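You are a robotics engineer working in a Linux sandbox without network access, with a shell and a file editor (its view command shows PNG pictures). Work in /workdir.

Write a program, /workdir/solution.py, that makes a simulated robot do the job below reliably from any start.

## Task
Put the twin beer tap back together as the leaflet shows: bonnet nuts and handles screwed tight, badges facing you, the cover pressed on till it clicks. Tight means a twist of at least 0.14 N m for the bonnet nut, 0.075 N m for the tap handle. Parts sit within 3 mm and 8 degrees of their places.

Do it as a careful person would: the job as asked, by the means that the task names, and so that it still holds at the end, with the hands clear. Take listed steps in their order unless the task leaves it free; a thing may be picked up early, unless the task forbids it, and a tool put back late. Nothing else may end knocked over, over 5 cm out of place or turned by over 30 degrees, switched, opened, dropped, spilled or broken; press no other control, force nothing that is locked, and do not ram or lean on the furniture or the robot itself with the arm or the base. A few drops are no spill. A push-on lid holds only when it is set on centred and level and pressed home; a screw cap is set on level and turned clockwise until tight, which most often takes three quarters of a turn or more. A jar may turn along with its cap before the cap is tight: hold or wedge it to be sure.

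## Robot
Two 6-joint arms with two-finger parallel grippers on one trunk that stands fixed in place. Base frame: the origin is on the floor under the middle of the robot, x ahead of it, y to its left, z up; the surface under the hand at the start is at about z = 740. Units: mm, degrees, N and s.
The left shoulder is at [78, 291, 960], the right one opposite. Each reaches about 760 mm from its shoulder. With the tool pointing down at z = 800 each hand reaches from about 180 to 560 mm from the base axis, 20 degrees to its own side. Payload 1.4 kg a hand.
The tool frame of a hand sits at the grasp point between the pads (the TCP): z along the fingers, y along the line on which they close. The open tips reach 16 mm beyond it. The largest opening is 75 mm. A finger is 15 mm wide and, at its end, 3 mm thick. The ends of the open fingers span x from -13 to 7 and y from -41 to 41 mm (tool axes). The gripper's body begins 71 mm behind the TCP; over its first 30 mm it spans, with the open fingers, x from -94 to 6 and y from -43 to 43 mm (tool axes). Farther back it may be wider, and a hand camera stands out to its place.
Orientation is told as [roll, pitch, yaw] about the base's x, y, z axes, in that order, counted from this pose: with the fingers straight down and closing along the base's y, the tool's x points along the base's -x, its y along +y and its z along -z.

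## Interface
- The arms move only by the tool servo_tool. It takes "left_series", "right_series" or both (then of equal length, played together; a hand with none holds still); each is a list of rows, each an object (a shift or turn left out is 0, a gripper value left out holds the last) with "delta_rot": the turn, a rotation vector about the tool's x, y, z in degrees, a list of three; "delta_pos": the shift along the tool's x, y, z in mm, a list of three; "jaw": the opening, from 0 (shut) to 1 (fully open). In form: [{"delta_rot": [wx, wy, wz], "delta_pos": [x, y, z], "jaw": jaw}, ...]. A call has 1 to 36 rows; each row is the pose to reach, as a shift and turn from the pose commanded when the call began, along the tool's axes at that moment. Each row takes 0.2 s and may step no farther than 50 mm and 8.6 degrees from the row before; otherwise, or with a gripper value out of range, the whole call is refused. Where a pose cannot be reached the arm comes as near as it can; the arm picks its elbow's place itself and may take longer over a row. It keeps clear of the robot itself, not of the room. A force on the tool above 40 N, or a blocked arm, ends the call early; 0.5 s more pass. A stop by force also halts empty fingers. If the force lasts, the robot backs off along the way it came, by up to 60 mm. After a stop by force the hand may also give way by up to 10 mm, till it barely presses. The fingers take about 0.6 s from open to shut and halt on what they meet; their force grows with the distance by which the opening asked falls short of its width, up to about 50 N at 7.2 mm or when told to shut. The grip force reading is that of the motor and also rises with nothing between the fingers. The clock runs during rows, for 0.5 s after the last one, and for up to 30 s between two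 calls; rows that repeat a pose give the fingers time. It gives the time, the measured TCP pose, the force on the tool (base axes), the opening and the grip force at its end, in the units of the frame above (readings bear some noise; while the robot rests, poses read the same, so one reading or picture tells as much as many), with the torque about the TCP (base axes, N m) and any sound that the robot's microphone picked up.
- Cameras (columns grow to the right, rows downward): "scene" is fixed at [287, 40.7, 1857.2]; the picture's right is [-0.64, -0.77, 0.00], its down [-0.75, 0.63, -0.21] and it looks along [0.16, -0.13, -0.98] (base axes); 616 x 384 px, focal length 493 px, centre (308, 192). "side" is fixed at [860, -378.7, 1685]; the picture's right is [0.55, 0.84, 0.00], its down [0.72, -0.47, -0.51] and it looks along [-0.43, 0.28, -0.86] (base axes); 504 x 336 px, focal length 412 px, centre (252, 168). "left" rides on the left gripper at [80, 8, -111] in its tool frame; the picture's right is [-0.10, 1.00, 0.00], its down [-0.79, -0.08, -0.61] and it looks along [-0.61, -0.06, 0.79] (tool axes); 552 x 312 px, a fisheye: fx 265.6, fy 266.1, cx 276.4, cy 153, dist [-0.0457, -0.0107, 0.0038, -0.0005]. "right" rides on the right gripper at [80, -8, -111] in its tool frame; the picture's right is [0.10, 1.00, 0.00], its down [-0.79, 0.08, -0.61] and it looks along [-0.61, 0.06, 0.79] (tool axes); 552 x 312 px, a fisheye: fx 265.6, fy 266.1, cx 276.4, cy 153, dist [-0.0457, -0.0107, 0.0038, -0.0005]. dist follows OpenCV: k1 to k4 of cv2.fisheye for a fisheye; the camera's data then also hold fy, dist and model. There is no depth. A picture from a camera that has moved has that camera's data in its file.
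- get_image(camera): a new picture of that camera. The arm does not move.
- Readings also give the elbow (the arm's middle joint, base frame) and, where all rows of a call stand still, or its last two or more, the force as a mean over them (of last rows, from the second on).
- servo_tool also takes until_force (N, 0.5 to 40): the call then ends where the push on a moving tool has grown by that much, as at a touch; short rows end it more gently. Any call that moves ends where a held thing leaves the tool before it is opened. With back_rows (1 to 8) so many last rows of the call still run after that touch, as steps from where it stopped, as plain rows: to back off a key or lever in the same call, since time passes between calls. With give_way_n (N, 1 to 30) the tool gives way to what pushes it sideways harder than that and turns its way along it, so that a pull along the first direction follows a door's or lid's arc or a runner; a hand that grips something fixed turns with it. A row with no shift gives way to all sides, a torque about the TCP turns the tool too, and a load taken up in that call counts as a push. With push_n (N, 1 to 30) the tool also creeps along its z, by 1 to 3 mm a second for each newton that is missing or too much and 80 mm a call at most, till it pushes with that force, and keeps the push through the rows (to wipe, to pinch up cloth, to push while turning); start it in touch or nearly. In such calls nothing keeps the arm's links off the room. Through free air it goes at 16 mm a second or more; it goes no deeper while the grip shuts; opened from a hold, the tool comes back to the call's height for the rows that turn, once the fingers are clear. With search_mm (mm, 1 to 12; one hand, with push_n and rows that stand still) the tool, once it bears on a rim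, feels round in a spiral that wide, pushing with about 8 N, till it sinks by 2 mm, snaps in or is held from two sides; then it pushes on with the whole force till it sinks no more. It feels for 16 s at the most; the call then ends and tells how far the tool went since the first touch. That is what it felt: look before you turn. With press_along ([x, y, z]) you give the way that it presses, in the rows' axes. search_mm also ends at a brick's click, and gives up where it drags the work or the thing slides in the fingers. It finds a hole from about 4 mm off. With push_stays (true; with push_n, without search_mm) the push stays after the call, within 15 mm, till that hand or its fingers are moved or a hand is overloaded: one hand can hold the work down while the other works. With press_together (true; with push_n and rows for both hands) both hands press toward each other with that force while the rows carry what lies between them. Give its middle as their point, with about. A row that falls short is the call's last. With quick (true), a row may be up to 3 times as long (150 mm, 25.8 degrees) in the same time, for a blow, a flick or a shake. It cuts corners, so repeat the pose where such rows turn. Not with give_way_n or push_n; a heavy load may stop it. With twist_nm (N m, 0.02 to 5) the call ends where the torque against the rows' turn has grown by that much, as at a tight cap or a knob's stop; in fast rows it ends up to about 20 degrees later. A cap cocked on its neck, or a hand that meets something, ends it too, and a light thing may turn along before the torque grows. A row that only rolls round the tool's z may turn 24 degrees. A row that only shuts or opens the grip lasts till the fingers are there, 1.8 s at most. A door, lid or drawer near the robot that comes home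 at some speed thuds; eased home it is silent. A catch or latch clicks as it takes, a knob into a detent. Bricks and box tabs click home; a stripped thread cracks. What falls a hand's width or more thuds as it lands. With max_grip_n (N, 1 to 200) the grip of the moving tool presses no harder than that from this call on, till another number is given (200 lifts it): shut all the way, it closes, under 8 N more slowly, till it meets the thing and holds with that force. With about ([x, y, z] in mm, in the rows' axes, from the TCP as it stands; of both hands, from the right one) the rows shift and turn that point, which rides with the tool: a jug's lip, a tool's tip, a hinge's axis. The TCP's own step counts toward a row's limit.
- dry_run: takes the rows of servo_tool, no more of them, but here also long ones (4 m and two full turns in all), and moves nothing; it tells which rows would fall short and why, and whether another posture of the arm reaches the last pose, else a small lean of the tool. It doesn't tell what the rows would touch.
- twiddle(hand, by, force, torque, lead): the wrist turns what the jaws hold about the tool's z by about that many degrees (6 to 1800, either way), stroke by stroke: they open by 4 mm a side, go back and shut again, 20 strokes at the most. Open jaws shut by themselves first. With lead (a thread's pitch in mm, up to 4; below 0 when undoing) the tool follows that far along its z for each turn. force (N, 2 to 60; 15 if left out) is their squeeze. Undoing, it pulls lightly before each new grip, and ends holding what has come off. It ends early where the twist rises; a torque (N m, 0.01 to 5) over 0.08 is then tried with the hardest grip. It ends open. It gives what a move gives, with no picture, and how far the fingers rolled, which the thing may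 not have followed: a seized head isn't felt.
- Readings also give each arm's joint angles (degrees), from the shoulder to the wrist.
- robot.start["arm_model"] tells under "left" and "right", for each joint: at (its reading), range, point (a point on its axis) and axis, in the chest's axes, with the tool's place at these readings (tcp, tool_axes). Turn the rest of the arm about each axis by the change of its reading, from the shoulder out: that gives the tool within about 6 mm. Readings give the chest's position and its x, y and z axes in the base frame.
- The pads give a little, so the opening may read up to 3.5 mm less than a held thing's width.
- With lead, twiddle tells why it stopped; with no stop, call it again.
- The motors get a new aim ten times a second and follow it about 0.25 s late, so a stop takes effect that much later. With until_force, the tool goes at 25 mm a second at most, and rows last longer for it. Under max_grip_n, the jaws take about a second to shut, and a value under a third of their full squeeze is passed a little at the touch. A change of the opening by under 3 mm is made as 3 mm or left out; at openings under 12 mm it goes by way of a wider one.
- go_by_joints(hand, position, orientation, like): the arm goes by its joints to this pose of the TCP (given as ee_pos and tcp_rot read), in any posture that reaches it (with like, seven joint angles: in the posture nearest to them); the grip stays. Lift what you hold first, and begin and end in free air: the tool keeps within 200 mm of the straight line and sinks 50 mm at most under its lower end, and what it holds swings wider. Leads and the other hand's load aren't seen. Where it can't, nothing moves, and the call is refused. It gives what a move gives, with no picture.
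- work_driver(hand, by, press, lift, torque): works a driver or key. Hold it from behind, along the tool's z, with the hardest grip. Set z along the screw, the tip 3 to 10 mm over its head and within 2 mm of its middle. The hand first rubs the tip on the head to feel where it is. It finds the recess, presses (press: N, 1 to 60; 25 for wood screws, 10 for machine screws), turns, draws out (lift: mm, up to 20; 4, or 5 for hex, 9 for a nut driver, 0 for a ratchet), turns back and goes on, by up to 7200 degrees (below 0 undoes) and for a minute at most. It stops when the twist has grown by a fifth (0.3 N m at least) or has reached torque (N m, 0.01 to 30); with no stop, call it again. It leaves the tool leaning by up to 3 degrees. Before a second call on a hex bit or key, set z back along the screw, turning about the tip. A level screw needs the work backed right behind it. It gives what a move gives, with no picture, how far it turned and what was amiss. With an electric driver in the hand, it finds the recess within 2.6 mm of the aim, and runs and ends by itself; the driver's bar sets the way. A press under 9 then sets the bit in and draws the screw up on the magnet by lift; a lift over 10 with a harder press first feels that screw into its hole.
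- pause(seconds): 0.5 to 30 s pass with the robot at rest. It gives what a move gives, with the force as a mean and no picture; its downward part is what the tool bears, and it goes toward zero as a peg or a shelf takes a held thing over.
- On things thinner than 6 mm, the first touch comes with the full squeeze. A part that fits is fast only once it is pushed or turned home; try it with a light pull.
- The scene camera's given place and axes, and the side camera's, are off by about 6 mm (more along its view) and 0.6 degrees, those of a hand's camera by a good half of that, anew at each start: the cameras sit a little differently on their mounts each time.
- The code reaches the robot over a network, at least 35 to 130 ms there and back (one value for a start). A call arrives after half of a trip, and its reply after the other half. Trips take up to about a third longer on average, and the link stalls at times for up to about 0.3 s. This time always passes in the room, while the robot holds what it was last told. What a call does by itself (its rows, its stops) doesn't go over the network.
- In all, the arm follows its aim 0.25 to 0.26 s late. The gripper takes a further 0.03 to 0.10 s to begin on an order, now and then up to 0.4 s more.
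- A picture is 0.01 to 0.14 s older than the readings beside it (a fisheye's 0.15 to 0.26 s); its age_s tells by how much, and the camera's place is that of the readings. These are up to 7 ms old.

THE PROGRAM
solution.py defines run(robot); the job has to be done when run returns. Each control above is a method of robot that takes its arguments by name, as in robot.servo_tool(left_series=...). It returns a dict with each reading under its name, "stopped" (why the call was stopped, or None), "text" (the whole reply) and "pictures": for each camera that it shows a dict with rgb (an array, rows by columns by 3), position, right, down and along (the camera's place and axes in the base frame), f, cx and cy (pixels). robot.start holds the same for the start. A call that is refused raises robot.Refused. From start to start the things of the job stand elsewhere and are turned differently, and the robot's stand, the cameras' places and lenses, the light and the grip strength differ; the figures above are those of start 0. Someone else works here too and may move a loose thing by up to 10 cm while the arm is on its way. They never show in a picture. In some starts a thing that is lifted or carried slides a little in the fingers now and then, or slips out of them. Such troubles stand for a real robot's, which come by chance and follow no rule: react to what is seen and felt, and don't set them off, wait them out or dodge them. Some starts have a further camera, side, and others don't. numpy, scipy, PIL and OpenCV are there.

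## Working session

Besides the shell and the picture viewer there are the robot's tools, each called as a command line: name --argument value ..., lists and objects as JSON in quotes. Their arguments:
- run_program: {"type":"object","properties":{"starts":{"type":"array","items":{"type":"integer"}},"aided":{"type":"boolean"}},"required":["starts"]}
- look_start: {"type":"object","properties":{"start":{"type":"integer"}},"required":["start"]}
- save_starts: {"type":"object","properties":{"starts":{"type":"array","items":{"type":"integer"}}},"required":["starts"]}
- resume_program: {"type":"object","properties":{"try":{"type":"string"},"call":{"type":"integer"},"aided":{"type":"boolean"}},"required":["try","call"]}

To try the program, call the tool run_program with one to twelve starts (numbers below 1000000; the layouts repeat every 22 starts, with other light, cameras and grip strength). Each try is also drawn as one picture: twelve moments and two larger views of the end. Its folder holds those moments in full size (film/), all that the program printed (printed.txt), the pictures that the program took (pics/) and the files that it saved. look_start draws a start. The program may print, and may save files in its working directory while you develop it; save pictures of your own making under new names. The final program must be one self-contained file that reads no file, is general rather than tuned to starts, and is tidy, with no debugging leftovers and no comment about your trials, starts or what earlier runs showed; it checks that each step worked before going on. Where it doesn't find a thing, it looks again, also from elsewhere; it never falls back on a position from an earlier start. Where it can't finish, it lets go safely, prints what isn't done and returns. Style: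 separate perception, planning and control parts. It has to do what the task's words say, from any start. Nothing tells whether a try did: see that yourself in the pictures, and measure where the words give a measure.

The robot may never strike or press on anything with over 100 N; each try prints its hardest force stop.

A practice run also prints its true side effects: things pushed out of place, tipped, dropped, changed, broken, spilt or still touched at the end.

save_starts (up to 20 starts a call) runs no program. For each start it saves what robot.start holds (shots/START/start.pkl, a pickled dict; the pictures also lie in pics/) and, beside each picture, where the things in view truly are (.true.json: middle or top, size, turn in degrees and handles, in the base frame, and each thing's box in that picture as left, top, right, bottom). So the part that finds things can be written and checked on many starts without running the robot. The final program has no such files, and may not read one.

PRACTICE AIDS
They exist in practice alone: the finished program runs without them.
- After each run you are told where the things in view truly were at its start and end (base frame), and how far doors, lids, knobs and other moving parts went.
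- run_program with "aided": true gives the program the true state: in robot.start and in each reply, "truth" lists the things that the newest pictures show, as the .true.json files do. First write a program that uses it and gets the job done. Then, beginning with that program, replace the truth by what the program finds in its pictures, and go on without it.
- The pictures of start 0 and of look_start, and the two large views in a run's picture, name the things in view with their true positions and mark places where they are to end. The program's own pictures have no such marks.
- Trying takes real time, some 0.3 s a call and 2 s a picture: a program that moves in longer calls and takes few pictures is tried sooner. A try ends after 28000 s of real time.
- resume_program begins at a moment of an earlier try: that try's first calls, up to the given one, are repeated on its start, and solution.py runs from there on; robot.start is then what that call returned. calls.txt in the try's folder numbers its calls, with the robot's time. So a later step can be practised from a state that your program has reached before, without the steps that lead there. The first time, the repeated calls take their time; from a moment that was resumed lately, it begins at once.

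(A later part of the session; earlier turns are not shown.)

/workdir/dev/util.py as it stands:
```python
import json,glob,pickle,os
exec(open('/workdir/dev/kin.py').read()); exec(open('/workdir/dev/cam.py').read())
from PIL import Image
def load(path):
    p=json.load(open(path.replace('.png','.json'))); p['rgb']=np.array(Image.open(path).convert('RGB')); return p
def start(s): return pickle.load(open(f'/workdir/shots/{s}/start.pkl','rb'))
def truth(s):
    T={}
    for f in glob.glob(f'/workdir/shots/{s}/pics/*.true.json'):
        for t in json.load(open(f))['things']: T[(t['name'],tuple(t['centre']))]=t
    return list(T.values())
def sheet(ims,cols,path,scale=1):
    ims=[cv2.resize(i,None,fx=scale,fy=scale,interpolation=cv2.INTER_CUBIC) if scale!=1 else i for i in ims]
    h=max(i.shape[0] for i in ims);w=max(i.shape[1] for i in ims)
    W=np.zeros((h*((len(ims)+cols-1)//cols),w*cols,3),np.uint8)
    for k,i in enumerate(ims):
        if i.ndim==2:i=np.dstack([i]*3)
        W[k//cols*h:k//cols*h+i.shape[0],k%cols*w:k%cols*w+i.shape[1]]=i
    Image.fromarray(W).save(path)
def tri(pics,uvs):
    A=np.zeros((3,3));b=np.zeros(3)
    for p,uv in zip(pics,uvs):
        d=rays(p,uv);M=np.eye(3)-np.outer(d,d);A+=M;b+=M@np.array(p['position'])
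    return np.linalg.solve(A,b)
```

```bash
cd /workdir && cat src/q_cell.py
```

```text
# ----------------------------------------------------------------------------
# Control: both arms in their surroundings, and looking round
# ----------------------------------------------------------------------------

class Cell:
    """The two arms and what is known of the things round them."""

    def __init__(self, robot):
        self.robot, self.survey = robot, Survey()
        self.arms = {side: Arm(robot, side, self.survey) for side in SIDES}
        self.fixed_cameras = [name for name in robot.start.get("pictures", ["scene"]) if name not in SIDES]
        self.racked = {(kind, side): Part(kind, Pose(), 0.0, guided=True) for side in SIDES for kind in (LEVER, BADGE)}
        self.parts = list(self.racked.values())
        self.usable, self.pictures, self.awkward, self.setbacks = [], [], [], []

    def clutter(self, without=None):
        """The solids of the parts that are not on the tap."""
        return [solid for part in self.parts if part is not without and part.match > 0.55 for solid in part.solids()]

    def other(self, arm):
        return self.arms[opposite(arm.side)]

    def room(self, arm):
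        return Room(self.survey.solids() + self.clutter(), self.other(arm).body())

    def room_to_plan(self, without=None):
        return Room(self.survey.solids() + self.clutter(without), setbacks=self.setbacks)

    def mishaps_at(self, part):
        return sum(norm(part.middle - place) < 20 for place in self.awkward)

    def park(self, arm):
        if joint_way(arm.joints, PARKED[arm.side]) > 40:
            arm.travel(PARKED[arm.side], self.room(arm))

    def picture(self, camera):
        """A new picture in which the robot's own parts are marked as hiding what lies behind them."""
        if camera in SIDES:
            picture = self.arms[camera].picture()
        else:
            picture = Picture(camera, self.robot.get_image(camera=camera)["pictures"][camera])
            self.survey.place(picture)
        picture.cover_solids(Solids(stand(0)))
        for side in SIDES:
            if side != camera:
                picture.cover_balls(self.arms[side].body())
        return picture

    def view(self, target, wish, arms=None, blockers=(), earlier=()):
        """A list with one picture of a point, or with none. The nearer hand takes it, unless the other sees much better."""
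        blockers, options = Solids(stand(2) + list(blockers)), []
        for rank, arm in enumerate(sorted(arms or self.usable, key=lambda arm: norm(target - shoulder(arm.side)))):
            room = Room(self.survey.solids() + self.clutter(), parked_balls(opposite(arm.side)))
            options += [(cost + 2 * rank, joints, arm)
                        for cost, joints in viewpoints(self.survey, arm.side, room, target, wish, blockers, earlier)]
        for _, joints, arm in sorted(options, key=first):
            with suppress(Trouble):
                self.park(self.other(arm))
                arm.travel(joints, self.room(arm))
                return [self.picture(arm.side)]
        return []

    def find_tap(self):
        survey = self.survey
        for arm in self.arms.values():
            self.park(arm)
        self.pictures = [self.picture(camera) for camera in self.fixed_cameras + list(SIDES)]
        fixed = self.pictures[:-2]
        if not (survey.find_tap(fixed[:1]) or survey.find_tap(self.pictures)):
            raise Trouble("the tap is not in sight")
        for picture in fixed:
            survey.align([picture])
            survey.improve(picture)
        survey.find_others(self.pictures)
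        self.stock_boards()

    def stock_boards(self):
        """Puts the levers and badges where their boards are now."""
        for (kind, side), part in self.racked.items():
            if side + " board" in self.survey.known:
                part.pose, part.match = self.survey.pose(side + " board") @ racked(kind, side), 1.0

    def calibrate(self, arm):
        """Learns how this arm's readings err, by looking at its fingers and at the tap from several places."""
        survey, tap = self.survey, self.survey.pose("tap")
        shots = []
        for opening in (24, 75):
            arm.grip(opening)
            shots.append((arm.picture(), arm.width))
        survey.mounts[arm.side] = find_mount(shots, survey.mounts[arm.side])
        dbg("mount", arm.side, survey.mounts[arm.side].p)  # DBG
        body, board = tap((-40, 0, 60)), tap((-90, 270 * sign_of(arm.side), 0))
        pictures = []
        for target, *wish in ((board, 0, 10, 330), (body, 0, 20, 330), (body, 30, 30, 300), (body, -30, 35, 280),
                              (body, 0, 45, 260), (body, 0, 10, 260), (board, 0, 35, 250)):
            pictures += self.view(target, wish, [arm])
        if len(pictures) >= 3 and survey.align(pictures[:4]) > 0.5:
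            self.usable.append(arm)
            for picture in pictures:
                survey.improve(picture)
            self.pictures += pictures
        self.park(arm)

    def look_round(self):
        """Finds the tap, calibrates the arms that can reach it, and then finds the boards exactly."""
        survey = self.survey
        self.find_tap()
        for arm in self.arms.values():
            if norm((survey.pose("tap")((NECK_X, 0, 0)) - shoulder(arm.side))[:2]) < 740:
                self.calibrate(arm)
        if not self.usable:
            raise Trouble("neither hand's camera could be matched with the tap")
        blind = [side for side in SIDES if self.arms[side] not in self.usable]
        self.pictures = [picture for picture in self.pictures if picture.name not in blind]
        for picture in self.pictures:
            survey.place(picture)
        survey.find_others([picture for k, picture in enumerate(self.pictures) if k % 2 or picture.name not in SIDES])
        for picture in self.pictures:
            survey.improve(picture, survey.known)
        for picture in self.pictures:
            survey.place(picture)
        self.stock_boards()
        self.take_stock(self.pictures, LOOSE_KINDS)
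        self.pictures = []

    def sights(self, pictures):
        hulls = [hull for part in self.parts if part.guided and part.match > 0 for hull in part.hulls()]
        return [Sight(picture, self.survey, hulls) for picture in pictures]

    def take_stock(self, pictures, kinds):
        """Adds the likely places of parts of these kinds to the list. One that overlaps another kind's is trusted less."""
        for found in find_parts(self.sights(pictures), self.survey, kinds):
            overlapping = [part for part in self.parts if overlap(part, found)]
            known = [part for part in overlapping if part.kind is found.kind]
            found.match -= 0.12 * any(part.match > found.match - 0.1 for part in overlapping if part not in known)
            if all(0 < part.match < found.match for part in known):
                self.parts = [part for part in self.parts if part not in known] + [found]
        dbg("stock", [(p.kind.name[:4], *p.middle.astype(int).tolist(), round(float(p.match), 2)) for p in self.parts if p.match > .55])  # DBG

    def close_views(self, part):
        """Pictures of a part from two sides."""
        others = [other for other in self.parts if other.match > 0.7 and not overlap(other, part)]
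        blockers, pictures = self.survey.solids() + [solid for other in others for solid in other.solids()], []
        for turn in (-20, 25):
            pictures += self.view(part.middle, (turn, 20, 220), blockers=blockers, earlier=pictures)
        for picture in pictures:
            picture.fits = self.survey.improve(picture, self.survey.known, self.clutter())
        return pictures

    def inspect(self, guess, least=0.62):
        """Looks closely at a guess; gives the part as it truly lies, or None, and the pictures."""
        pictures = self.close_views(guess)
        guess.match = 0.0
        if not pictures:
            return None, pictures
        sights = self.sights(pictures)
        part = measure_part(guess.kind, guess.middle, sights, self.survey)
        dbg("inspect", part.kind.name, part.middle, part.tilt, part.match)  # DBG
        if part.match < least:
            return None, pictures
        if part.kind is SEAT_RING:  # The steel end of a handle looks much like one.
            rival = guess_poses(HANDLE, sights, self.survey, part.middle, 30)[0]
            if rival.match > 0.6 and not any(other.kind is HANDLE and overlap(other, rival) for other in self.parts):
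                self.parts.append(rival)
        for k, other in enumerate(self.parts):
            near = norm(other.middle - part.middle) < 70 + other.kind.height / 2
            if near and other.kind in LOOSE_KINDS and other.match > 0.45:
                self.parts[k] = other = measure_part(other.kind, other.middle, sights, self.survey)
                if overlap(other, part) and other.kind is not part.kind and other.merit > part.merit + 0.03:
                    return None, pictures
        self.parts = [other for other in self.parts if other is not guess and not overlap(other, part)] + [part]
        return part, pictures

    def look_at(self, places):
        """New pictures from the fixed cameras, and from the hands' cameras turned on these places."""
        pictures = []
        for place in places:
            pair = []
            for turn in (-25, 25):
                pair += self.view(place, (turn, 10, 300), blockers=self.survey.solids(), earlier=pair)
            pictures += pair
        for arm in self.arms.values():
            self.park(arm)
        pictures += [self.picture(camera) for camera in self.fixed_cameras]
        for picture in pictures:
            self.survey.improve(picture, self.survey.known, self.clutter())
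        return pictures

    def find_racked(self, kind, side):
        """The lever or the badge on the board of this side, with close pictures of it."""
        survey, part, board = self.survey, self.racked[kind, side], side + " board"
        if part not in self.parts:
            raise Hopeless("the %s has fallen" % kind.name)
        for aside in (0, 250, 400):
            if aside:
                survey.find_board(side, self.look_at([survey.pose("tap")((-90, aside * sign_of(side), 0))]))
                self.stock_boards()
            pictures = self.close_views(part) if board in survey.known else []
            if any(picture.fits.get(board, 0) >= 0.4 for picture in pictures):
                self.stock_boards()
                return part, pictures
        raise Hopeless("the %s board could not be found" % side)

    def find(self, kind, side, wanted, lost_at=None):
        """A part for the seat on this side, of which `wanted` are still loose, with close pictures of it."""
        if kind not in LOOSE_KINDS:
            return self.find_racked(kind, side)
        tap = self.survey.pose("tap")
        rounds = [[] if lost_at is None else [lost_at * [1, 1, 0] + TABLE * UP],
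                  [tap((-170, y, 0)) for y in (250, 0, -250)], [tap((60, y, 0)) for y in (300, 70, -70, -300)],
                  [tap((x, y, 0)) for x in (-280, -40) for y in (450, 150, -150, -450)]]
        for least in (0.62, 0.55):
            self.parts = [part for part in self.parts if part.match > 0 or part.guided]
            for places in rounds:
                if places:
                    self.take_stock(self.look_at(places), [kind])
                for _ in range(5):
                    guesses = sorted((part for part in self.parts if part.kind is kind and part.match > 0.4),
                                     key=lambda part: -part.match)
                    guesses = [guess for guess in guesses[:wanted] if guess.match > guesses[0].match - 0.25]
                    if guesses:
                        part, pictures = self.inspect(min(guesses, key=lambda guess: (
                            self.mishaps_at(guess), -tap.inv(guess.middle)[1] * sign_of(side))), least)
                        if part:
                            return part, pictures
        raise Hopeless("no %s could be found" % kind.name)
```

```bash
cd /workdir && sed -n 215,416p src/d_survey.py; ls shots | wc -l; ls dev | tr '\n' ' '
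```

```text
        return seen, green

    def find_tap(self, pictures):
        """Looks for the tap and the leaflet by their colours; tells whether the tap was found."""
        tap, match = place_on_table(pictures, TAP_LOOK, np.arange(-90, 91, 10))
        dbg("tap", tap, match)  # DBG
        if match > 0.4:
            self.reset("tap", tap, [15, 15, 3])
        return match > 0.4

    def find_leaflet(self, pictures):
        """Looks for the leaflet behind the tap; if it does not show, room is left for one."""
        tap, yaw = self.pose("tap"), self.state("tap")[2]
        place, match = place_on_table(pictures, LEAFLET_LOOK, yaw + np.arange(-30, 31, 10),
                                      lambda places: np.abs(tap.inv(places)[:, :2] - [200, 0]).max(1) < 180)
        edges = LEAFLET_FACE.edges(np.array([-500.0, 0, 500]))
        fitted, *_ = fit_edges(
            lambda x: [picture.camera.inv @ on_table(*x) for picture in pictures],
            lambda _, poses: [Outline(picture, *edges, seen) for picture, seen in zip(pictures, poses)],
            place, information_of([10, 10, 3]), (4, 3, 2, 1.5, 1))
        dbg("leaflet", place, match, fitted)  # DBG
        self.leaflet = (on_table(*fitted) if match > 0.3 else tap @ Pose(120 * EX))(LEAFLET)
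        self.furniture["leaflet"] = [hull_planes(self.leaflet)]

    def find_board(self, side, pictures):
        tap, yaw = self.pose("tap"), self.state("tap")[2]
        board, match = place_on_table(pictures, BOARD_LOOK, yaw + np.arange(-50, 51, 10),
                                      lambda places: tap.inv(places)[:, 1] * sign_of(side) > 100)
        dbg(side, "board", board, match)  # DBG
        if match > 0.4:
            self.reset(side + " board", board, [6, 6, 2.5])

    def find_others(self, pictures):
        """Looks for the boards, the leaflet and the walls."""
        self.known = ["tap"]
        for side in SIDES:
            self.find_board(side, pictures)
        self.find_leaflet([picture for picture in pictures if picture.name not in SIDES])
        self.find_walls(pictures)
        self.find_bare_mat(pictures)

    def reset(self, name, state, deviations):
        slot = self.SLOTS[name]
        self.x[slot], self.covariance[slot], self.covariance[:, slot] = state, 0, 0
        self.loosen(name, deviations)
        if name not in self.known + ["part", "part size"]:
            self.known.append(name)

    def loosen(self, name, deviations):
        """Allows for a thing having moved by about this much."""
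        self.covariance[self.SLOTS[name], self.SLOTS[name]] += np.square(deviations)

    def jolt(self, points):
        """Allows for a board having been pushed, if it lies close to these points."""
        for name in self.known:
            if name != "tap" and self.shapes[name].body.distance(self.pose(name).inv(points)).min() < 25:
                self.loosen(name, [5, 5, 2])

    def loosen_grip(self, deviations):
        """Allows for the held part having shifted, and turned about the pads, by about this much."""
        change = np.eye(6)
        change[:3, 3:] = np.cross(np.eye(3), np.radians(self.held.p - PADS)).T
        self.covariance[np.ix_(self.SLOTS["part"], self.SLOTS["part"])] += change @ np.diag(np.square(deviations)) @ change.T

    def follow(self, shape, pose, deviations):
        """Begins to follow a part that lies at about this pose."""
        self.shapes["part"], self.part_pose, self.holder = shape, pose, None
        self.reset("part", 0, deviations)
        self.reset("part size", 0, self.DEVIATIONS["part size"])

    def mount(self, kind, side):
        """Makes a part one with the tap."""
        self.shapes["tap"] = Shape(*self.shapes["tap"].pieces, Fixed(kind.shape, seat_of(kind, side)))

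    def _slopes(self, measure):
        base = measure(self.x)
        return base, np.array([measure(self.x + 1e-3 * axis) - base for axis in np.eye(len(self.x))]).T * 1e3

    def hand_over(self, hand):
        """From now on the followed part rides with this hand, or stays where it is if that is None."""
        def relative(x):
            return self.frame(hand, x).inv @ self.pose("part", x)

        pose, change = relative(self.x), np.eye(len(self.x))
        change[self.SLOTS["part"]] = self._slopes(lambda x: twist_between(pose, relative(x)))[1]
        self.covariance = change @ self.covariance @ change.T
        self.part_pose, self.holder, self.x[self.SLOTS["part"]] = pose, hand, 0

    def observe(self, measure, deviations):
        """Takes in that measure(state) is zero, within these deviations."""
        miss, slopes = self._slopes(lambda x: np.atleast_1d(measure(x)))
        spread = slopes @ self.covariance @ slopes.T + np.diag(np.atleast_1d(deviations) ** 2.0)
        gain = np.linalg.solve(spread, slopes @ self.covariance).T
        self.x, self.covariance = self.x - gain @ miss, self.covariance - gain @ spread @ gain.T

    def _problem(self, pictures, names, others=()):
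        """The states that bear on these things in these pictures, and the functions that fit_edges needs."""
        owners = {picture.name for picture in pictures} | set(names) | ({self.holder, "part size"} if "part" in names else set())
        active = np.concatenate([slot for name, slot in self.SLOTS.items() if name in owners])
        fixed = self.solids() + list(others)
        part = self.shapes["part"].at(self.pose("part")) if "part" in names or self.holder else []
        hand = moved_solids(hand_solids(pictures[0].width), self.frame(self.holder)) if self.holder else []
        blockers = {name: Solids(fixed + (hand if name == "part" else part)) for name in names}

        def poses_of(values):
            x = self.x.copy()
            x[active] = values
            things = [self.pose(name, x) for name in names]
            sizes = [1 + self.state("part size", x)[0] * (name == "part") for name in names]
            return [shrunk(self.camera(picture, x).inv @ thing, size, self.shapes[name].middle)
                    for picture in pictures for name, thing, size in zip(names, things, sizes)]

        def outlines_of(_, poses):
            found = []
            for (picture, name), seen in zip(itertools.product(pictures, names), poses):
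                points, tangents = self.shapes[name].edges(seen, np.zeros(3))
                keep = ~blockers[name].hide(self.pose(name)(points), self.pose(name)(seen.inv.p), 1.0)
                found.append(Outline(picture, points[keep], tangents[keep], seen, masked=not (name == "part" and hand)))
            return found

        return active, (poses_of, outlines_of, self.x[active]), self.covariance[np.ix_(active, active)]

    def _update(self, active, values, information):
        before = self.covariance[np.ix_(active, active)]
        gain = np.linalg.solve(before, self.covariance[active]).T
        self.x = self.x + gain @ (values - self.x[active])
        self.covariance = self.covariance - gain @ (before - np.linalg.inv(information)) @ gain.T
        self.covariance = (self.covariance + self.covariance.T) / 2

    def align(self, pictures):
        """Corrects the rough estimate by matching the tap in several pictures at once; gives the fit."""
        active, problem, covariance = self._problem(pictures, ["tap"])
        prior = np.linalg.inv(covariance)
        values, information, support = fit_edges(*problem, prior, (3.0, 2.0, 1.5, 1.2), search_edges(*problem, covariance))
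        dbg("align", [p.name for p in pictures], np.round(support).tolist(), share_of(support))  # DBG
        if share_of(support) > 0.5:
            self._update(active, values, 0.98 * prior + 0.02 * information)
        return share_of(support)

    def _fit(self, picture, names, others=()):
        """The states that bear on the picture, their best values and information, and each thing's support."""
        active, problem, covariance = self._problem([picture], names, others)
        doubt = edge_doubt(*problem, covariance)
        if doubt is None:
            return None, {}
        start = search_edges(*problem, covariance) if doubt > 3 else None
        values, information, support = fit_edges(*problem, np.linalg.inv(covariance), (3, 2, 1.4, 1, 0.8), start)
        dbg("improve", picture.name, "doubt %.1f" % doubt, list(names), np.round(support).tolist())  # DBG
        return (active, values, information), dict(zip(names, support))

    def improve(self, picture, names=("tap",), others=()):
        """Fits these things to a picture, in which the solids `others` may hide them; gives each one's fit."""
        if picture.name in SIDES:
            self.moved(picture.name, picture.joints)
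        estimate, support = self._fit(picture, names, others)
        fits = {name: found / whole for name, (found, whole) in support.items() if whole > 5}
        good = [name for name in names if fits.get(name, 1) >= 0.4]
        if len(good) < len(names):
            return {**fits, **(self.improve(picture, good, others) if good else {})}
        if estimate:
            self._update(*estimate)
            self.place(picture)
        return fits

    def refind(self, guesses, pictures, others):
        """Follows the part anew from that (pose, deviations) guess which comes to fit the pictures best; gives the fit."""
        before, outcomes = (self.x, self.covariance), []
        for rank, (pose, deviations) in enumerate(guesses):
            self.x, self.covariance = (values.copy() for values in before)
            self.follow(self.shapes["part"], pose, deviations)
            fits = [self.improve(picture, ["part"], others).get("part") for picture in pictures]
            fit = np.mean([fit for fit in fits if fit is not None] or [0.0])
            outcomes.append((fit - 0.03 * rank, self.x, self.covariance, self.part_pose))
        len(outcomes) > 1 and dbg("refind", [round(float(o[0]), 2) for o in outcomes])  # DBG
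        fit, self.x, self.covariance, self.part_pose = max(outcomes, key=first)
        return fit

    def check_hold(self, picture, fresh):
        """Fits the held part to a picture, and gives the fit.

        Every picture shows it alike, so one counts only if the grip is fresh or the part has clearly slid.
        How large the part looks depends a little on what lies behind it, and so tells nothing of a slide.
        """
        kept = self.covariance.copy()
        self.loosen("part size", [0.025])
        firm, support = self._fit(picture, ["part"])
        found, whole = support.get("part", (0.0, 1.0))
        fit, sized = found / (whole + 1e-6), self.covariance
        for scale, margin in ((1, 0.05 if fresh else 0.08), (3, 0.14))[:1 + (fit < 0.45)]:
            self.covariance = sized.copy()
            self.loosen_grip(np.multiply(self.SLIDE, scale))
            loose, support = self._fit(picture, ["part"])
            found_loose, whole_loose = support.get("part", (0.0, 1.0))
            dbg("slide?", scale, found, whole, found_loose, whole_loose, loose and loose[1][-7:-1] - self.state("part"))  # DBG
            if found_loose > max(1.1 * found + 3, max(0.47, fit + margin) * whole_loose):
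                dbg("SLID")  # DBG
                self._update(*loose)
                return found_loose / whole_loose
        self.covariance = sized if fresh else kept
        if fresh and fit > 0.4:
            self._update(*firm)
        return fit
22
arm0.py build.sh bundle.py cal_out.pkl cam.py col.py dbg.py e1.py ed.py final.sh final_v1.py fing.pkl fing.py fing2.py fit0.py fitkin.py fits.py go.sh kin.py lib.py lint.py log.sh meas.pkl mkres.sh pics.py plan.sh py raw.py show.py state.pkl step.sh study.py study2.py sum.sh t1.py t10.py t11.py t12.py t13.py t14.py t15.py t16.py t17.py t18.py t19.py t2.py t20.py t21.py t22.py t23.py t24.py t25.py t26.py t27.py t28.py t3.py t4.py t5.py t6.py t7.py t8.py t9.py tap.pkl tap1.py tap2.py taps.pkl taps2.pkl tapviews.pkl util.py x.py x0.py x1.py x2.py x20.py x3.py x4.py x5.py x6.py x6.txt x7.py x8.py x9.py x_noside.py x_res.py 
```

```bash
cd /workdir && rm -f v/a.png; ls runs/088_start114/pics | head; cat dev/show.py | head -30; cat dev/lib.py
```

```text
000_left.json
000_left.png
000_right.json
000_right.png
000_scene.json
000_scene.png
000_side.json
000_side.png
001_left.json
001_left.png
from lib import *
# show.py [run prefix|-] [first] [last] [cols]
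a=sys.argv[1:]+['-','1','999','4'][len(sys.argv)-1:]
f=(glob.glob('/workdir/runs/'+a[0]) or sorted(glob.glob('/workdir/runs/'+('' if a[0]=='-' else a[0])+'*')))[-1]
ims=[np.array(Image.open(n)) for n in sorted(glob.glob(f+'/s_*.png')) if (int(n[-7:-4]) in map(int,a[1].split(',')) if ',' in a[1] else int(a[1])<=int(n[-7:-4])<=int(a[2]))][-12:]
sheet(ims,min(int(a[3]),len(ims)),'/workdir/v/a.png')
import os
os.environ['OMP_NUM_THREADS']='1';os.environ['OPENBLAS_NUM_THREADS']='1'
import json,glob,pickle,time,sys
from PIL import Image
VERB=[1]
def dbg(*a):
    if VERB[0]:print(*a)
for _f in sorted(glob.glob('/workdir/src/[a-y]_*.py')): exec(compile(open(_f).read(),_f,'exec'))
np.set_printoptions(suppress=True,linewidth=200,precision=2)
_u=open('/workdir/dev/util.py').read();exec(_u[_u.index('def load'):_u.index('def tri')])
def zoom(pic,uv=None,box=None,k=3,col=(255,0,255),gamma=1):
    im=pic.rgb if gamma==1 else (255*(pic.rgb/255)**gamma).astype(np.uint8)
    x0,y0,x1,y1=[int(v) for v in box] if box is not None else (0,0,im.shape[1],im.shape[0])
    M=np.array([[k,0,-x0*k+(k-1)/2],[0,k,-y0*k+(k-1)/2]],float)
    im=cv2.warpAffine(im,M,(int((x1-x0)*k),int((y1-y0)*k)),flags=cv2.INTER_CUBIC)
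    if uv is not None:
        for U,c in (uv if isinstance(uv,list) else [(uv,col)]):
            for a in U@M[:,:2].T+M[:,2]:
                if abs(a).max()<1e4: cv2.circle(im,tuple(np.round(a).astype(int)),1 if k>=3 else 0,c,-1)
    return im
def label(im,t): cv2.putText(im,str(t),(3,13),0,.45,(255,255,0),1,cv2.LINE_AA);return im

def reading(o,s):
    r=o[s+'_tcp_rot'];return Pose(o[s+'_ee_pos'],rz(r[2])@ry(r[1])@rx(r[0])@TOOL_DOWN)
def runpics(folder,s):
    d=start(s);gm={k:reading(d,k).inv@Picture(k,d['pictures'][k]).given for k in SIDES};out=[]
    for f in sorted(glob.glob(folder+'/pics/*.png')):
        n=f[:-4].split('_')[-1];p=Picture(n,load(f));p.no=int(os.path.basename(f).split('_')[0])
        if n in SIDES: p.joints=inverse(p.given@gm[n].inv,n)
        out.append(p)
    return out,gm
def blank(p,w=75):
    for h in finger_hulls(w): p.cover(p.tool(h),3)
    p.cover(p.tool(grid(np.linspace(-94, 8, 5), np.linspace(-60, 60, 9), -62)), 3)
exec(open('/workdir/dev/dbg.py').read().replace('def dbg(','def dbg_('))
def data(pat): return pickle.load(open(sorted(glob.glob('/workdir/runs/%s/d.pkl'%pat))[-1],'rb'))
SETS={13:'020',14:'020',15:'021',0:'021',1:'021',6:'021',18:'021',4:'021'}
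def dataset(s):
    D=data('%s_start%d'%(SETS[s],s));S=unpack_survey(D['survey'])
    B=[t for t in D['truth'] if t['name']=='parts board'];a=[];b=[]
    for t in B:
        n=min(('left board','right board'),key=lambda n:norm(S.pose(n).p[:2]-t['centre'][:2]));a.append(S.pose(n).p);b.append(np.r_[t['centre'][:2],TABLE])
    a,b=np.array(a),np.array(b);dy=heading(a[1]-a[0])-heading(b[1]-b[0]) if len(a)>1 else 0
    G=Pose(a.mean(0),rz(dy))@Pose(-b.mean(0))
    for t in D['truth']+[t for t,_,_ in D['parts']]:t['c']=G(t['centre'])
    return D,S
NAMES={'manifold cover':COVER,'seat ring':SEAT_RING,'friction ring':FRICTION_RING,'bonnet nut':NUT,'tap handle':HANDLE}
def racks(S):return [h for s in SIDES for k in(LEVER,BADGE) for h in Part(k,S.pose(s+' board')@racked(k,s)).hulls()]
def leaf(S,s):
    import ast
    l=[l for l in open(glob.glob('/workdir/runs/%s_start%d/log.txt'%(SETS[s],s))[0]) if l.startswith('leaflet')][-1]
    S.leaflet=on_table(*ast.literal_eval(l[8:l.index(']')+1]))(LEAFLET)
def snaps(run):
    out=[]
    with open((glob.glob('/workdir/runs/%s/snaps.pkl'%run) or sorted(glob.glob('/workdir/runs/%s*/snaps.pkl'%run)))[-1],'rb') as f:
        while True:
            try: out.append(pickle.load(f))
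            except EOFError: return out
class _R:
    def __init__(s,n): s.start=start(n); s.Refused=Exception
    def get_image(s,camera): return s.start
def job_at(path):
    import re
    return restore(_R(int(re.search(r'start(\d+)',path).group(1))%22),path)
def replay(J,run,numbers):
    """the run's own pictures, placed by the job's survey"""
    C=J.cell;S=C.survey;d=C.robot.start;gm={k:reading(d,k).inv@Picture(k,d['pictures'][k]).given for k in SIDES};out=[]
    for f in sorted(glob.glob('/workdir/runs/%s/pics/*.png'%run),key=lambda x:int(os.path.basename(x).split('_')[0])):
        no=int(os.path.basename(f).split('_')[0]);n=f[:-4].split('_')[-1]
        if no in numbers:
            p=Picture(n,load(f));p.no=no
            if n in SIDES: p.joints=inverse(p.given@gm[n].inv,n);p.width=20;S.moved(n,p.joints)
            S.place(p)
            if n in SIDES: blank(p,20)
            p.cover_solids(Solids(stand(0)));S.improve(p,S.known,C.clutter());out.append(p)
    return out
def wrap(a): return (a+180)%360-180
```

```bash
cd /workdir && sed -n 1,214p src/d_survey.py | sed -n '1,75p;165,214p'; cat > /tmp/x.py <<'E'
from lib import *
ims=[np.array(Image.open('/workdir/runs/088_start114/pics/%s.png'%n).convert('RGB')) for n in ('000_scene','000_side')]
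fs=sorted(glob.glob('/workdir/runs/088_start114/pics/*.png'));print([os.path.basename(f) for f in fs])
ims=[np.array(Image.open(f).convert('RGB')) for f in fs if not os.path.basename(f).startswith('000')][:4]
sheet(ims,2,'/workdir/v/a.png')
E
dev/py /tmp/x.py
```

```text
# ----------------------------------------------------------------------------
# Perception: the fixed things, and how far the arms' readings are off
# ----------------------------------------------------------------------------

def grid(xs, ys, z):
    return [(x, y, z) for x in xs for y in ys]


TAP_LOOK = [("brass", 1.0, grid((-8, 0, 8), (-8, 0, 8), BOSS_TOP)),
            ("grey", 1.0, grid((-12, 12), (-95, -70, -40, 40, 70, 95), 78) + grid((-45,), (-100, -35, 0, 35, 100), 6)),
            ("grey", 1.0, grid((-35, -55, -76, -95, -115), (-TAP_Y, TAP_Y), 72)),
            ("grey", -1.0, grid((-100, -130), (-120, -20, 20, 120), 30) + grid((-30, 30), (-140, 140), 30))]
BOARD_LOOK = [("wood", 2.0, grid((-65, -30, 10, 65), (-105, -50, 0, 50, 105), BOARD_TOP)),
              ("wood", -1.0, grid((-87, 87), (-100, -35, 35, 100), 5) + grid((-60, 0, 60), (-127, 127), 5)),
              ("mat", 1.0, grid((-87, 87), (-100, -35, 35, 100), 5) + grid((-60, 0, 60), (-127, 127), 5))]
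LEAFLET_LOOK = [("paper", 2.0, [(x, y, 1.73 * x) for x in (6, 40, 90, 140) for y in (-198, -100, 0, 100, 198)]),
                ("mat", 1.0, grid((-14,), (-190, -100, 0, 100, 190), 0)),
                ("paper", -1.0, [(x, y, 1.73 * x) for x in (10, 50, 100) for y in (-226, 226)])]


def place_on_table(pictures, look, yaws, allowed=lambda places: True):
    """The (x, y, yaw) at which a pattern of colours best matches the pictures, and the match from -1 to 1."""
    layers = [[(2 * cv2.GaussianBlur(picture.colour(colour), (0, 0), 1.0) - 1) * picture.free
               for colour, _, _ in look] for picture in pictures]

    def match(tries):
        c, s = np.cos(np.radians(tries[:, 2:])), np.sin(np.radians(tries[:, 2:]))
        total = 0.0
        for k, (_, weight, points) in enumerate(look):
            x, y, z = np.array(points, float).T
            world = np.stack([tries[:, :1] + c * x - s * y, tries[:, 1:2] + s * x + c * y, 0 * c + z + TABLE], -1)
            pixels = [picture.pixels(world) for picture in pictures]
            votes = sum(look_up(layer[k], uv) for layer, uv in zip(layers, pixels))
            seen = sum(look_up(picture.free, uv) for picture, uv in zip(pictures, pixels))
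            total = total + weight * (votes / np.maximum(seen, 1)).mean(1)
        return np.where(allowed(tries * [1, 1, 0]), total / sum(abs(weight) for _, weight, _ in look), -1)

    places = np.array(grid(np.arange(150.0, 950, 16), np.arange(-800.0, 800, 16), 0))
    places = places[allowed(places) & (places[:, 0] > 0)]
    tries = np.concatenate([places + [0, 0, yaw] for yaw in yaws])
    scores = np.concatenate([match(part) for part in np.array_split(tries, len(yaws))])
    random = np.random.default_rng(0)
    for spread in (8, 4, 2):
        best = tries[np.argsort(-scores)[:20]]
        tries = np.concatenate([best, best.repeat(40, 0) + random.normal(0, spread, (800, 3)) * [1, 1, 0.6]])
        scores = match(tries)
    return tries[np.argmax(scores)], float(scores.max())


def find_mount(shots, given):
    """The pose of a hand's camera in the frame of its fingers, from (picture, opening) pairs."""
    outlines = [finger_outline(width) for _, width in shots]
    shifts = np.array([(x, y, z) for x in np.arange(-10.0, 11) for y in np.arange(-8.0, 9) for z in np.arange(-12.0, 13, 2)])
    scores = 0
    for (picture, _), (points, tangents) in zip(shots, outlines):
        outline = Outline(picture, points, tangents, given.inv, masked=False)
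        strength = cv2.GaussianBlur(np.minimum(outline.profiles(60, 1.0)[1], 0.06), (5, 1), 1.2)
        across = np.einsum("ni,nij->jn", outline.normals, outline.jacobian[..., :3])
        index = np.clip(-shifts @ given.R @ across + 60.5, 0, 120).astype(int)
        scores = scores + strength[np.arange(len(strength)), index].sum(1)
    x, *_ = fit_edges(
        lambda x: [nudged_pose(given, x).inv] * len(shots),
        lambda x, poses: [Outline(shot[0], *edges, pose, masked=False)
                          for shot, edges, pose in zip(shots, outlines, poses)],
        np.zeros(6), information_of([3.5] * 3, [0.25] * 3), (2.5, 2, 1.5, 1, 0.8),
        start=np.r_[shifts[np.argmax(scores)], 0, 0, 0])
    return nudged_pose(given, x)


def share_of(support):
    return sum(found for found, _ in support) / (sum(whole for _, whole in support) + 1e-6)


    def camera(self, picture, x=None):
        if picture.name in SIDES:
            return self.tool(picture.name, picture.joints, x) @ self.mounts[picture.name]
        return nudged_pose(picture.given, self.state(picture.name, x))

    def place(self, picture):
        picture.camera = self.camera(picture)
        if picture.name in SIDES:
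            picture.tool = picture.camera @ self.mounts[picture.name].inv

    def solids(self):
        found = [solid for name in self.known for solid in self.shapes[name].at(self.pose(name))]
        return found + [solid for solids in self.furniture.values() for solid in solids]

    def ground(self, points):
        """The height of the table, a board or the tap's plate under these points."""
        heights = np.full(points.shape[:-1], TABLE)
        for name in self.known:
            corners, local = self.shapes[name].hulls[0], self.pose(name).inv(points)
            over = ((local > corners[0]) & (local < corners[-1]))[..., :2].all(-1)
            heights[over] = TABLE + corners[-1, 2]
        return heights

    def find_walls(self, pictures):
        """Takes whatever lies beyond the mat's left and right edges for walls."""
        tap, reaches = self.pose("tap"), np.arange(300.0, 1100, 10)
        for s in (1, -1):
            points = tap(np.array(grid(np.arange(-330.0, 200, 25), s * reaches, 0)).reshape(-1, len(reaches), 3))
            seen, green = (votes.sum(0) for votes in self._mat_votes(pictures, points))
            bare = (seen > 4) & (green < 0.3 * seen)
            edges = reaches[:-3][bare[:-3] & bare[1:-2] & bare[3:]]
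            dbg("wall", s, edges[:1])  # DBG
            if len(edges):
                wall = Box((-900, s * (edges[0] - 20), 0), (900, s * (edges[0] + 500), 2000), None)
                self.furniture["wall %d" % s] = moved_solids(wall.solids, tap)

    def find_bare_mat(self, pictures):
        """Notes the points near the robot round which the pictures show the mat."""
        xs, ys = np.arange(180.0, 600, 15), np.arange(-600.0, 600, 15)
        points = np.array(grid(xs, ys, TABLE)).reshape(len(xs), len(ys), 3)
        seen, green = self._mat_votes(pictures, points)
        self.bare = points[cv2.blur(np.float32(green > 0.5 * seen), (7, 7)) > 0.75]

    @staticmethod
    def _mat_votes(pictures, points):
        """In how many pictures each point is in view, and in how many it has the mat's colour."""
        seen = green = 0
        for picture in pictures:
            uv = picture.pixels(points)
            seen, green = seen + look_up(picture.free, uv), green + look_up(picture.free * picture.colour("mat"), uv)
['000_left.png', '000_right.png', '000_scene.png', '000_side.png', '001_left.png', '002_right.png', '005_scene.png', '006_side.png', '007_left.png', '008_right.png', '010_left.png', '013_left.png', '015_left.png', '018_left.png']
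```

View /workdir/v/a.png

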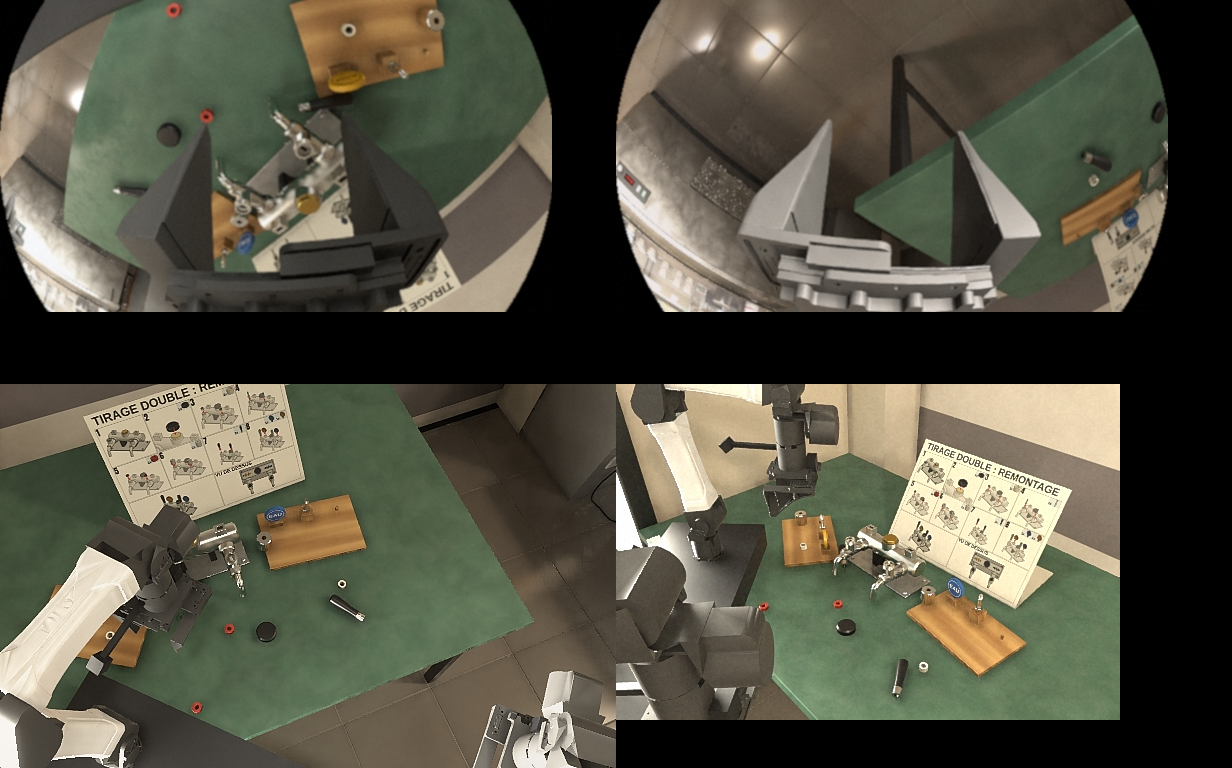

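```bash
cd /workdir && for f in runs/0{73,75,77,80,81,86,88}_start*/log.txt; do s=${f#*start}; s=${s%/*}; echo "$((s%22)) $s $(grep -m1 -c zzz $f >/dev/null; grep '^tap \|^align' $f | awk '{printf "%s ", ($1=="tap"?"T"$NF:substr($2,3,2)":"$NF)}')"; done | sort -n | awk '{printf "%s | ", $0; if(NR%2==0) print ""}'; grep -n "PARKED" src/*.py; sed -n 1,182p src/p_arm.py
```

```text
0 110 T0.98 sc:0.73 si:0.78 le:0.73 ri:0.7  | 0 88 T0.97 sc:0.77 si:0.74 le:0.71 ri:0.71  | 
1 111 T0.94 sc:0.74 si:0.76 le:0.71 ri:0.7  | 1 45 T0.95 sc:0.72 si:0.75 le:0.69 ri:0.72  | 
1 89 T0.93 sc:0.77 si:0.76 le:0.72 ri:0.7  | 2 112 T0.92 sc:0.7 si:0.78 le:0.72 ri:0.72  | 
2 68 T0.94 sc:0.73 si:0.75 le:0.71 ri:0.7  | 2 90 T0.93 sc:0.76 si:0.79 le:0.7 ri:0.68  | 
3 113 T0.92 sc:0.76 si:0.74 le:0.67 ri:0.69  | 3 47 T0.99 sc:0.72 si:0.74 le:0.72 ri:0.7  | 
3 69 T0.99 sc:0.74 si:0.77 le:0.69 ri:0.67  | 3 91 T0.93 sc:0.76 si:0.79 le:0.67 ri:0.69  | 
4 114 T0.4 sc:0.36 si:0.38  | 4 70 T0.4 T0.42 sc:0.64 si:0.75 le:0.68  | 
4 92 T0.6 sc:0.72 si:0.72 le:0.71  | 5 115 T0.9 sc:0.77 si:0.74 le:0.73 ri:0.73  | 
5 71 T0.88 sc:0.73 si:0.76 le:0.66 ri:0.68  | 5 93 T0.89 sc:0.73 si:0.77 le:0.67 ri:0.7  | 
6 72 T0.88 sc:0.74 si:0.79 le:0.69 ri:0.68  | 6 94 T0.9 sc:0.75 si:0.75 le:0.67 ri:0.71  | 
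7 73 T0.94 sc:0.74 si:0.78 le:0.69 ri:0.67  | 7 95 T0.95 sc:0.65 si:0.73 le:0.7 ri:0.72  | 
8 52 T0.96 sc:0.71 si:0.76 le:0.73 ri:0.73  | 8 74 T0.91 sc:0.73 si:0.78 le:0.7 ri:0.7  | 
8 96 T0.98 sc:0.76 si:0.73 le:0.7 ri:0.7  | 9 53 T0.99 sc:0.74 si:0.79 le:0.67 ri:0.69  | 
9 75 T0.97 sc:0.75 si:0.75 le:0.71 ri:0.7  | 9 97 T0.99 sc:0.74 si:0.78 le:0.73 ri:0.66  | 
10 54 T0.95 sc:0.77 le:0.71 ri:0.69  | 10 98 T0.96 sc:0.77 si:0.83 le:0.72 ri:0.65  | 
11 55 T0.78 sc:0.73 le:0.69 ri:0.7  | 11 77 T0.93 sc:0.72 si:0.67 le:0.72 ri:0.67  | 
11 77 T0.93 sc:0.72 si:0.67 le:0.72 ri:0.68  | 11 99 T0.89 sc:0.71 si:0.74 le:0.71 ri:0.71  | 
12 56 T0.96 sc:0.73 le:0.72 ri:0.72  | 12 78 T0.95 sc:0.74 si:0.74 le:0.7 ri:0.71  | 
13 57 T0.96 sc:0.72 le:0.71 ri:0.71  | 13 79 T0.98 sc:0.75 si:0.76 le:0.7 ri:0.72  | 
14 80 T0.95 sc:0.76 si:0.72 le:0.7 ri:0.7  | 15 59 T0.94 sc:0.74 le:0.66 ri:0.69  | 
15 81 T0.95 sc:0.76 si:0.75 le:0.71 ri:0.67  | 16 104 T0.94 sc:0.74 si:0.76 le:0.67 ri:0.73  | 
16 60 T0.91 sc:0.77 le:0.71 ri:0.71  | 16 82 T0.92 sc:0.71 si:0.75 le:0.7 ri:0.73  | 
17 83 T0.99 sc:0.75 si:0.72 le:0.71 ri:0.71  | 18 106 T0.95 sc:0.76 si:0.73 le:0.7 ri:0.73  | 
18 62 T0.94 sc:0.76 le:0.71 ri:0.71  | 19 63 T0.98 sc:0.75 le:0.71 ri:0.69  | 
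19 85 T0.95 sc:0.74 si:0.75 le:0.66 ri:0.7  | 20 86 T0.84 sc:0.78 si:0.77 le:0.71 ri:0.66  | 
21 109 T0.87 sc:0.76 si:0.78 le:0.71 ri:0.69  | 21 87 T0.93 sc:0.73 si:0.73 le:0.71 ri:0.7  | 
src/m_paths.py:7:PARKED = {side: inverse(Pose((240, 290 * sign_of(side), 1010), TOOL_DOWN), side) for side in SIDES}
src/m_paths.py:54:    tool, links = link_balls(PARKED[side], side)
src/q_cell.py:35:        if joint_way(arm.joints, PARKED[arm.side]) > 40:
src/q_cell.py:36:            arm.travel(PARKED[arm.side], self.room(arm))


# ----------------------------------------------------------------------------
# Control: one arm
# ----------------------------------------------------------------------------

class Trouble(Exception):
    """A step did not work out."""


class Astray(Trouble):
    """The part that was let go over its seat is not on it."""


class Hopeless(Trouble):
    """Another try would not help."""


class Arm:
    """Moves one arm to true poses, by way of the survey's estimate of its errors."""

    STIFFNESS = np.array([320.0, 320.0, 320.0, 18.0, 17.0, 17.0])
    OUT_OF_REACH = "out of reach"
    STRETCHED = 45.0  # With its elbow at less than this angle the arm is slow to come to rest.

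    def __init__(self, robot, side, survey):
        self.robot, self.side, self.survey, self.clicks = robot, side, survey, 0
        self.read(robot.start)
        self.aim = self.reading
        self.load, self.lag = np.zeros((0, 4)), np.zeros(6)
        self.mount = survey.mounts[side] = self.reading.inv @ Picture(side, robot.get_image(camera=side)["pictures"][side]).given

    def read(self, reply):
        roll, pitch, yaw = reply[self.side + "_tcp_rot"]
        self.reply = reply
        self.reading = Pose(reply[self.side + "_ee_pos"], rz(yaw) @ ry(pitch) @ rx(roll) @ TOOL_DOWN)
        self.joints = inverse(self.reading, self.side)
        self.width = float(reply[self.side + "_grip_width"])
        self.force = np.array(reply[self.side + "_ft_force"], float)  # DBG
        self.torque = np.array(reply[self.side + "_ft_torque"], float)
        self.clicks += sum("snap" in line or "click" in line for line in reply["text"].splitlines() if "heard" in line)
        self.survey.moved(self.side, self.joints)

    @property
    def pose(self):
        return self.survey.tool(self.side, self.joints)

    def hand(self, width):
        """Balls round the hand and its load, in the tool frame."""
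        return np.concatenate([finger_balls(width), palm_balls(self.side), self.load])

    def body(self):
        """Balls round the arm, the hand and its load."""
        joints = self.joints
        hand = placed(self.hand(self.width), self.survey.tool(self.side, joints))
        return np.concatenate([hand, link_balls(joints, self.side)[1], upper_arm_balls(joints, self.side)])

    def send(self, aims, opening=None, **options):
        """Runs through poses as the arm reads them; tells why it stopped early, if it did."""
        count = math.ceil(max(norm(aims[0].p - self.aim.p) / 45, norm(turn_of(aims[0].R @ self.aim.R.T)) / 8))
        aims = [self.aim.toward(aims[0], k / count) for k in range(1, count)] + list(aims)
        rows = [{"delta_pos": self.aim.inv(aim.p).tolist(), "delta_rot": turn_of(self.aim.R.T @ aim.R).tolist()}
                for aim in aims]
        if opening is not None:
            rows[0]["jaw"] = min(1.0, opening / 75.0)
        try:
            self.read(self.robot.servo_tool(**{self.side + "_series": rows}, **options))
        except self.robot.Refused as refusal:
            raise Trouble("a move of the %s hand was refused (%s)" % (self.side, refusal)) from refusal
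        stopped = self.reply["stopped"] or (self.OUT_OF_REACH if self.OUT_OF_REACH in self.reply["text"] else None)
        self.aim, self.lag = (self.reading, np.zeros(6)) if stopped else (aims[-1], self.lag)
        trace(self, aims, opening, options)  # DBG
        return stopped

    def plan(self, goal, room, width):
        """The poses, one for each row, of a free way to where the joints read `goal`."""
        hand = self.hand(width)

        def gap_at(joints):
            balls = np.concatenate([placed(hand, self.survey.tool(self.side, joints)), link_balls(joints, self.side)[1]])
            return min(room.gap(balls), (balls[:, 2] - balls[:, 3]).min() - TABLE - NUT.height + 10)

        for margin, count in ((22, 40), (18, 120), (9, 40)):
            corners = find_path(self.joints, goal, gap_at, self.side, margin, count)
            if corners:
                margin < 22 and dbg("NARROW", margin)  # DBG
                return rows_along(corners, self.side)
        raise Trouble("there is no free way for the %s hand" % self.side)

    def travel(self, goal, room, opening=None):
        """Goes through free air to the pose where the joints read `goal`."""
        for _ in range(3):
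            aims = self.plan(goal, room, max(self.width, opening or 0))
            aims += aims[-1:] * (5 if goal[2] < self.STRETCHED else 1)
            stopped = next(filter(None, (self.send(aims[k:k + 36], opening) for k in range(0, len(aims), 36))), None)
            if stopped != self.OUT_OF_REACH:
                break
            self.settle()
        if stopped:
            raise Trouble("the %s hand was stopped on its way" % self.side)
        self.settle()

    def settle(self):
        """Measures the joints' lag in free air. More than is natural means that a stop has shifted the robot's own aim."""
        if norm(self.reading.p - self.aim.p) > 7 or norm(turn_of(self.reading.R @ self.aim.R.T)) > 2.5:
            dbg("RESYNC", self.reading.p - self.aim.p)  # DBG
            self.aim = self.reading
        self.lag = self.measured_lag()

    def reaches(self, pose):
        return joint_room(self.survey.joints_for(self.side, pose)) > 0

    def joints_for(self, pose):
        joints = self.survey.joints_for(self.side, pose)
        if joint_room(joints) < -1:
            raise Trouble("the %s hand cannot reach that far" % self.side)
        return joints

    def aim_for(self, pose, push=None, point=None):
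        """What to command so that the tool has this pose and, as its joints give, pushes so at a point."""
        joints = self.joints_for(pose)
        if push is not None:
            levers = jacobian(joints, self.side, pose.inv(point))[:3] * math.degrees(1e-3)
            joints = joints + np.degrees(levers.T @ push / self.STIFFNESS)
        return forward(joints - self.lag, self.side)

    def glide(self, pose, step=12.0, opening=None, **options):
        """Goes to a pose in a straight line, by `step` millimetres a row."""
        goal = self.aim_for(pose)
        count = max(norm(goal.p - self.aim.p) / step, norm(turn_of(goal.R @ self.aim.R.T)) / 6, 1)
        count = min(math.ceil(count), 35)
        aims = [self.aim.toward(goal, (k + 1) / count) for k in range(count)]
        return self.send(aims + [goal], opening, **options)

    def withdraw(self, start, offset):
        """Glides to this offset from a pose, or as far that way as the arm reaches."""
        poses = (start.shifted(share * offset) for share in np.linspace(1, 0, 11))
        for pose in itertools.islice(filter(self.reaches, poses), 1):
            self.glide(pose)

    def measured_lag(self):
        return self.joints - inverse(self.aim, self.side)

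    def move(self, pose, within=2.0, step=12.0):
        """Glides to a pose through free air and makes up for what the joints lag behind."""
        lag, miss = self.lag, np.zeros(3)
        for _ in range(3):
            stopped, before, miss = self.glide(pose, step), miss, self.pose.p - pose.p
            if stopped or norm(miss) > 6 and miss @ before > 0.7 * before @ before > 25:
                self.lag = lag
                self.glide(self.pose)
                raise Trouble("the %s hand met something" % self.side)
            self.lag = self.lag + (self.measured_lag() - self.lag) * (1.0 if norm(miss) > 5 and miss @ before >= 0 else 0.5)
            if norm(miss) < within:
                break

    def grip(self, opening, force=200):
        self.send([self.aim] * 2, opening, max_grip_n=force)

    def back_off(self):
        """Lets go of whatever the fingers squeeze, and lifts a low hand a little."""
        self.load = np.zeros((0, 4))
        if self.reply[self.side + "_finger_force"] > 5:
            self.grip(self.width + 12)
        if self.pose.p[2] < TABLE + 235:
            self.withdraw(self.pose, 25 * UP)
            self.settle()

    def picture(self):
        """A picture of the hand's camera, taken at rest, in which the fingers are marked as hiding what lies behind them."""
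        for _ in range(4):
            picture = Picture(self.side, self.robot.get_image(camera=self.side)["pictures"][self.side])
            if norm(picture.given.p - self.reading(self.mount.p)) < 2:
                break
            dbg("CREEP", norm(picture.given.p - self.reading(self.mount.p)))  # DBG
            self.read(self.robot.pause(seconds=0.5))
        picture.joints, picture.width = self.joints, self.width
        self.survey.place(picture)
        for hull in finger_hulls(self.width):
            picture.cover(picture.tool(hull), 3)
        picture.cover(picture.tool(grid(np.linspace(-94, 8, 5), np.linspace(-60, 60, 9), -62)), 3)
        return picture
```

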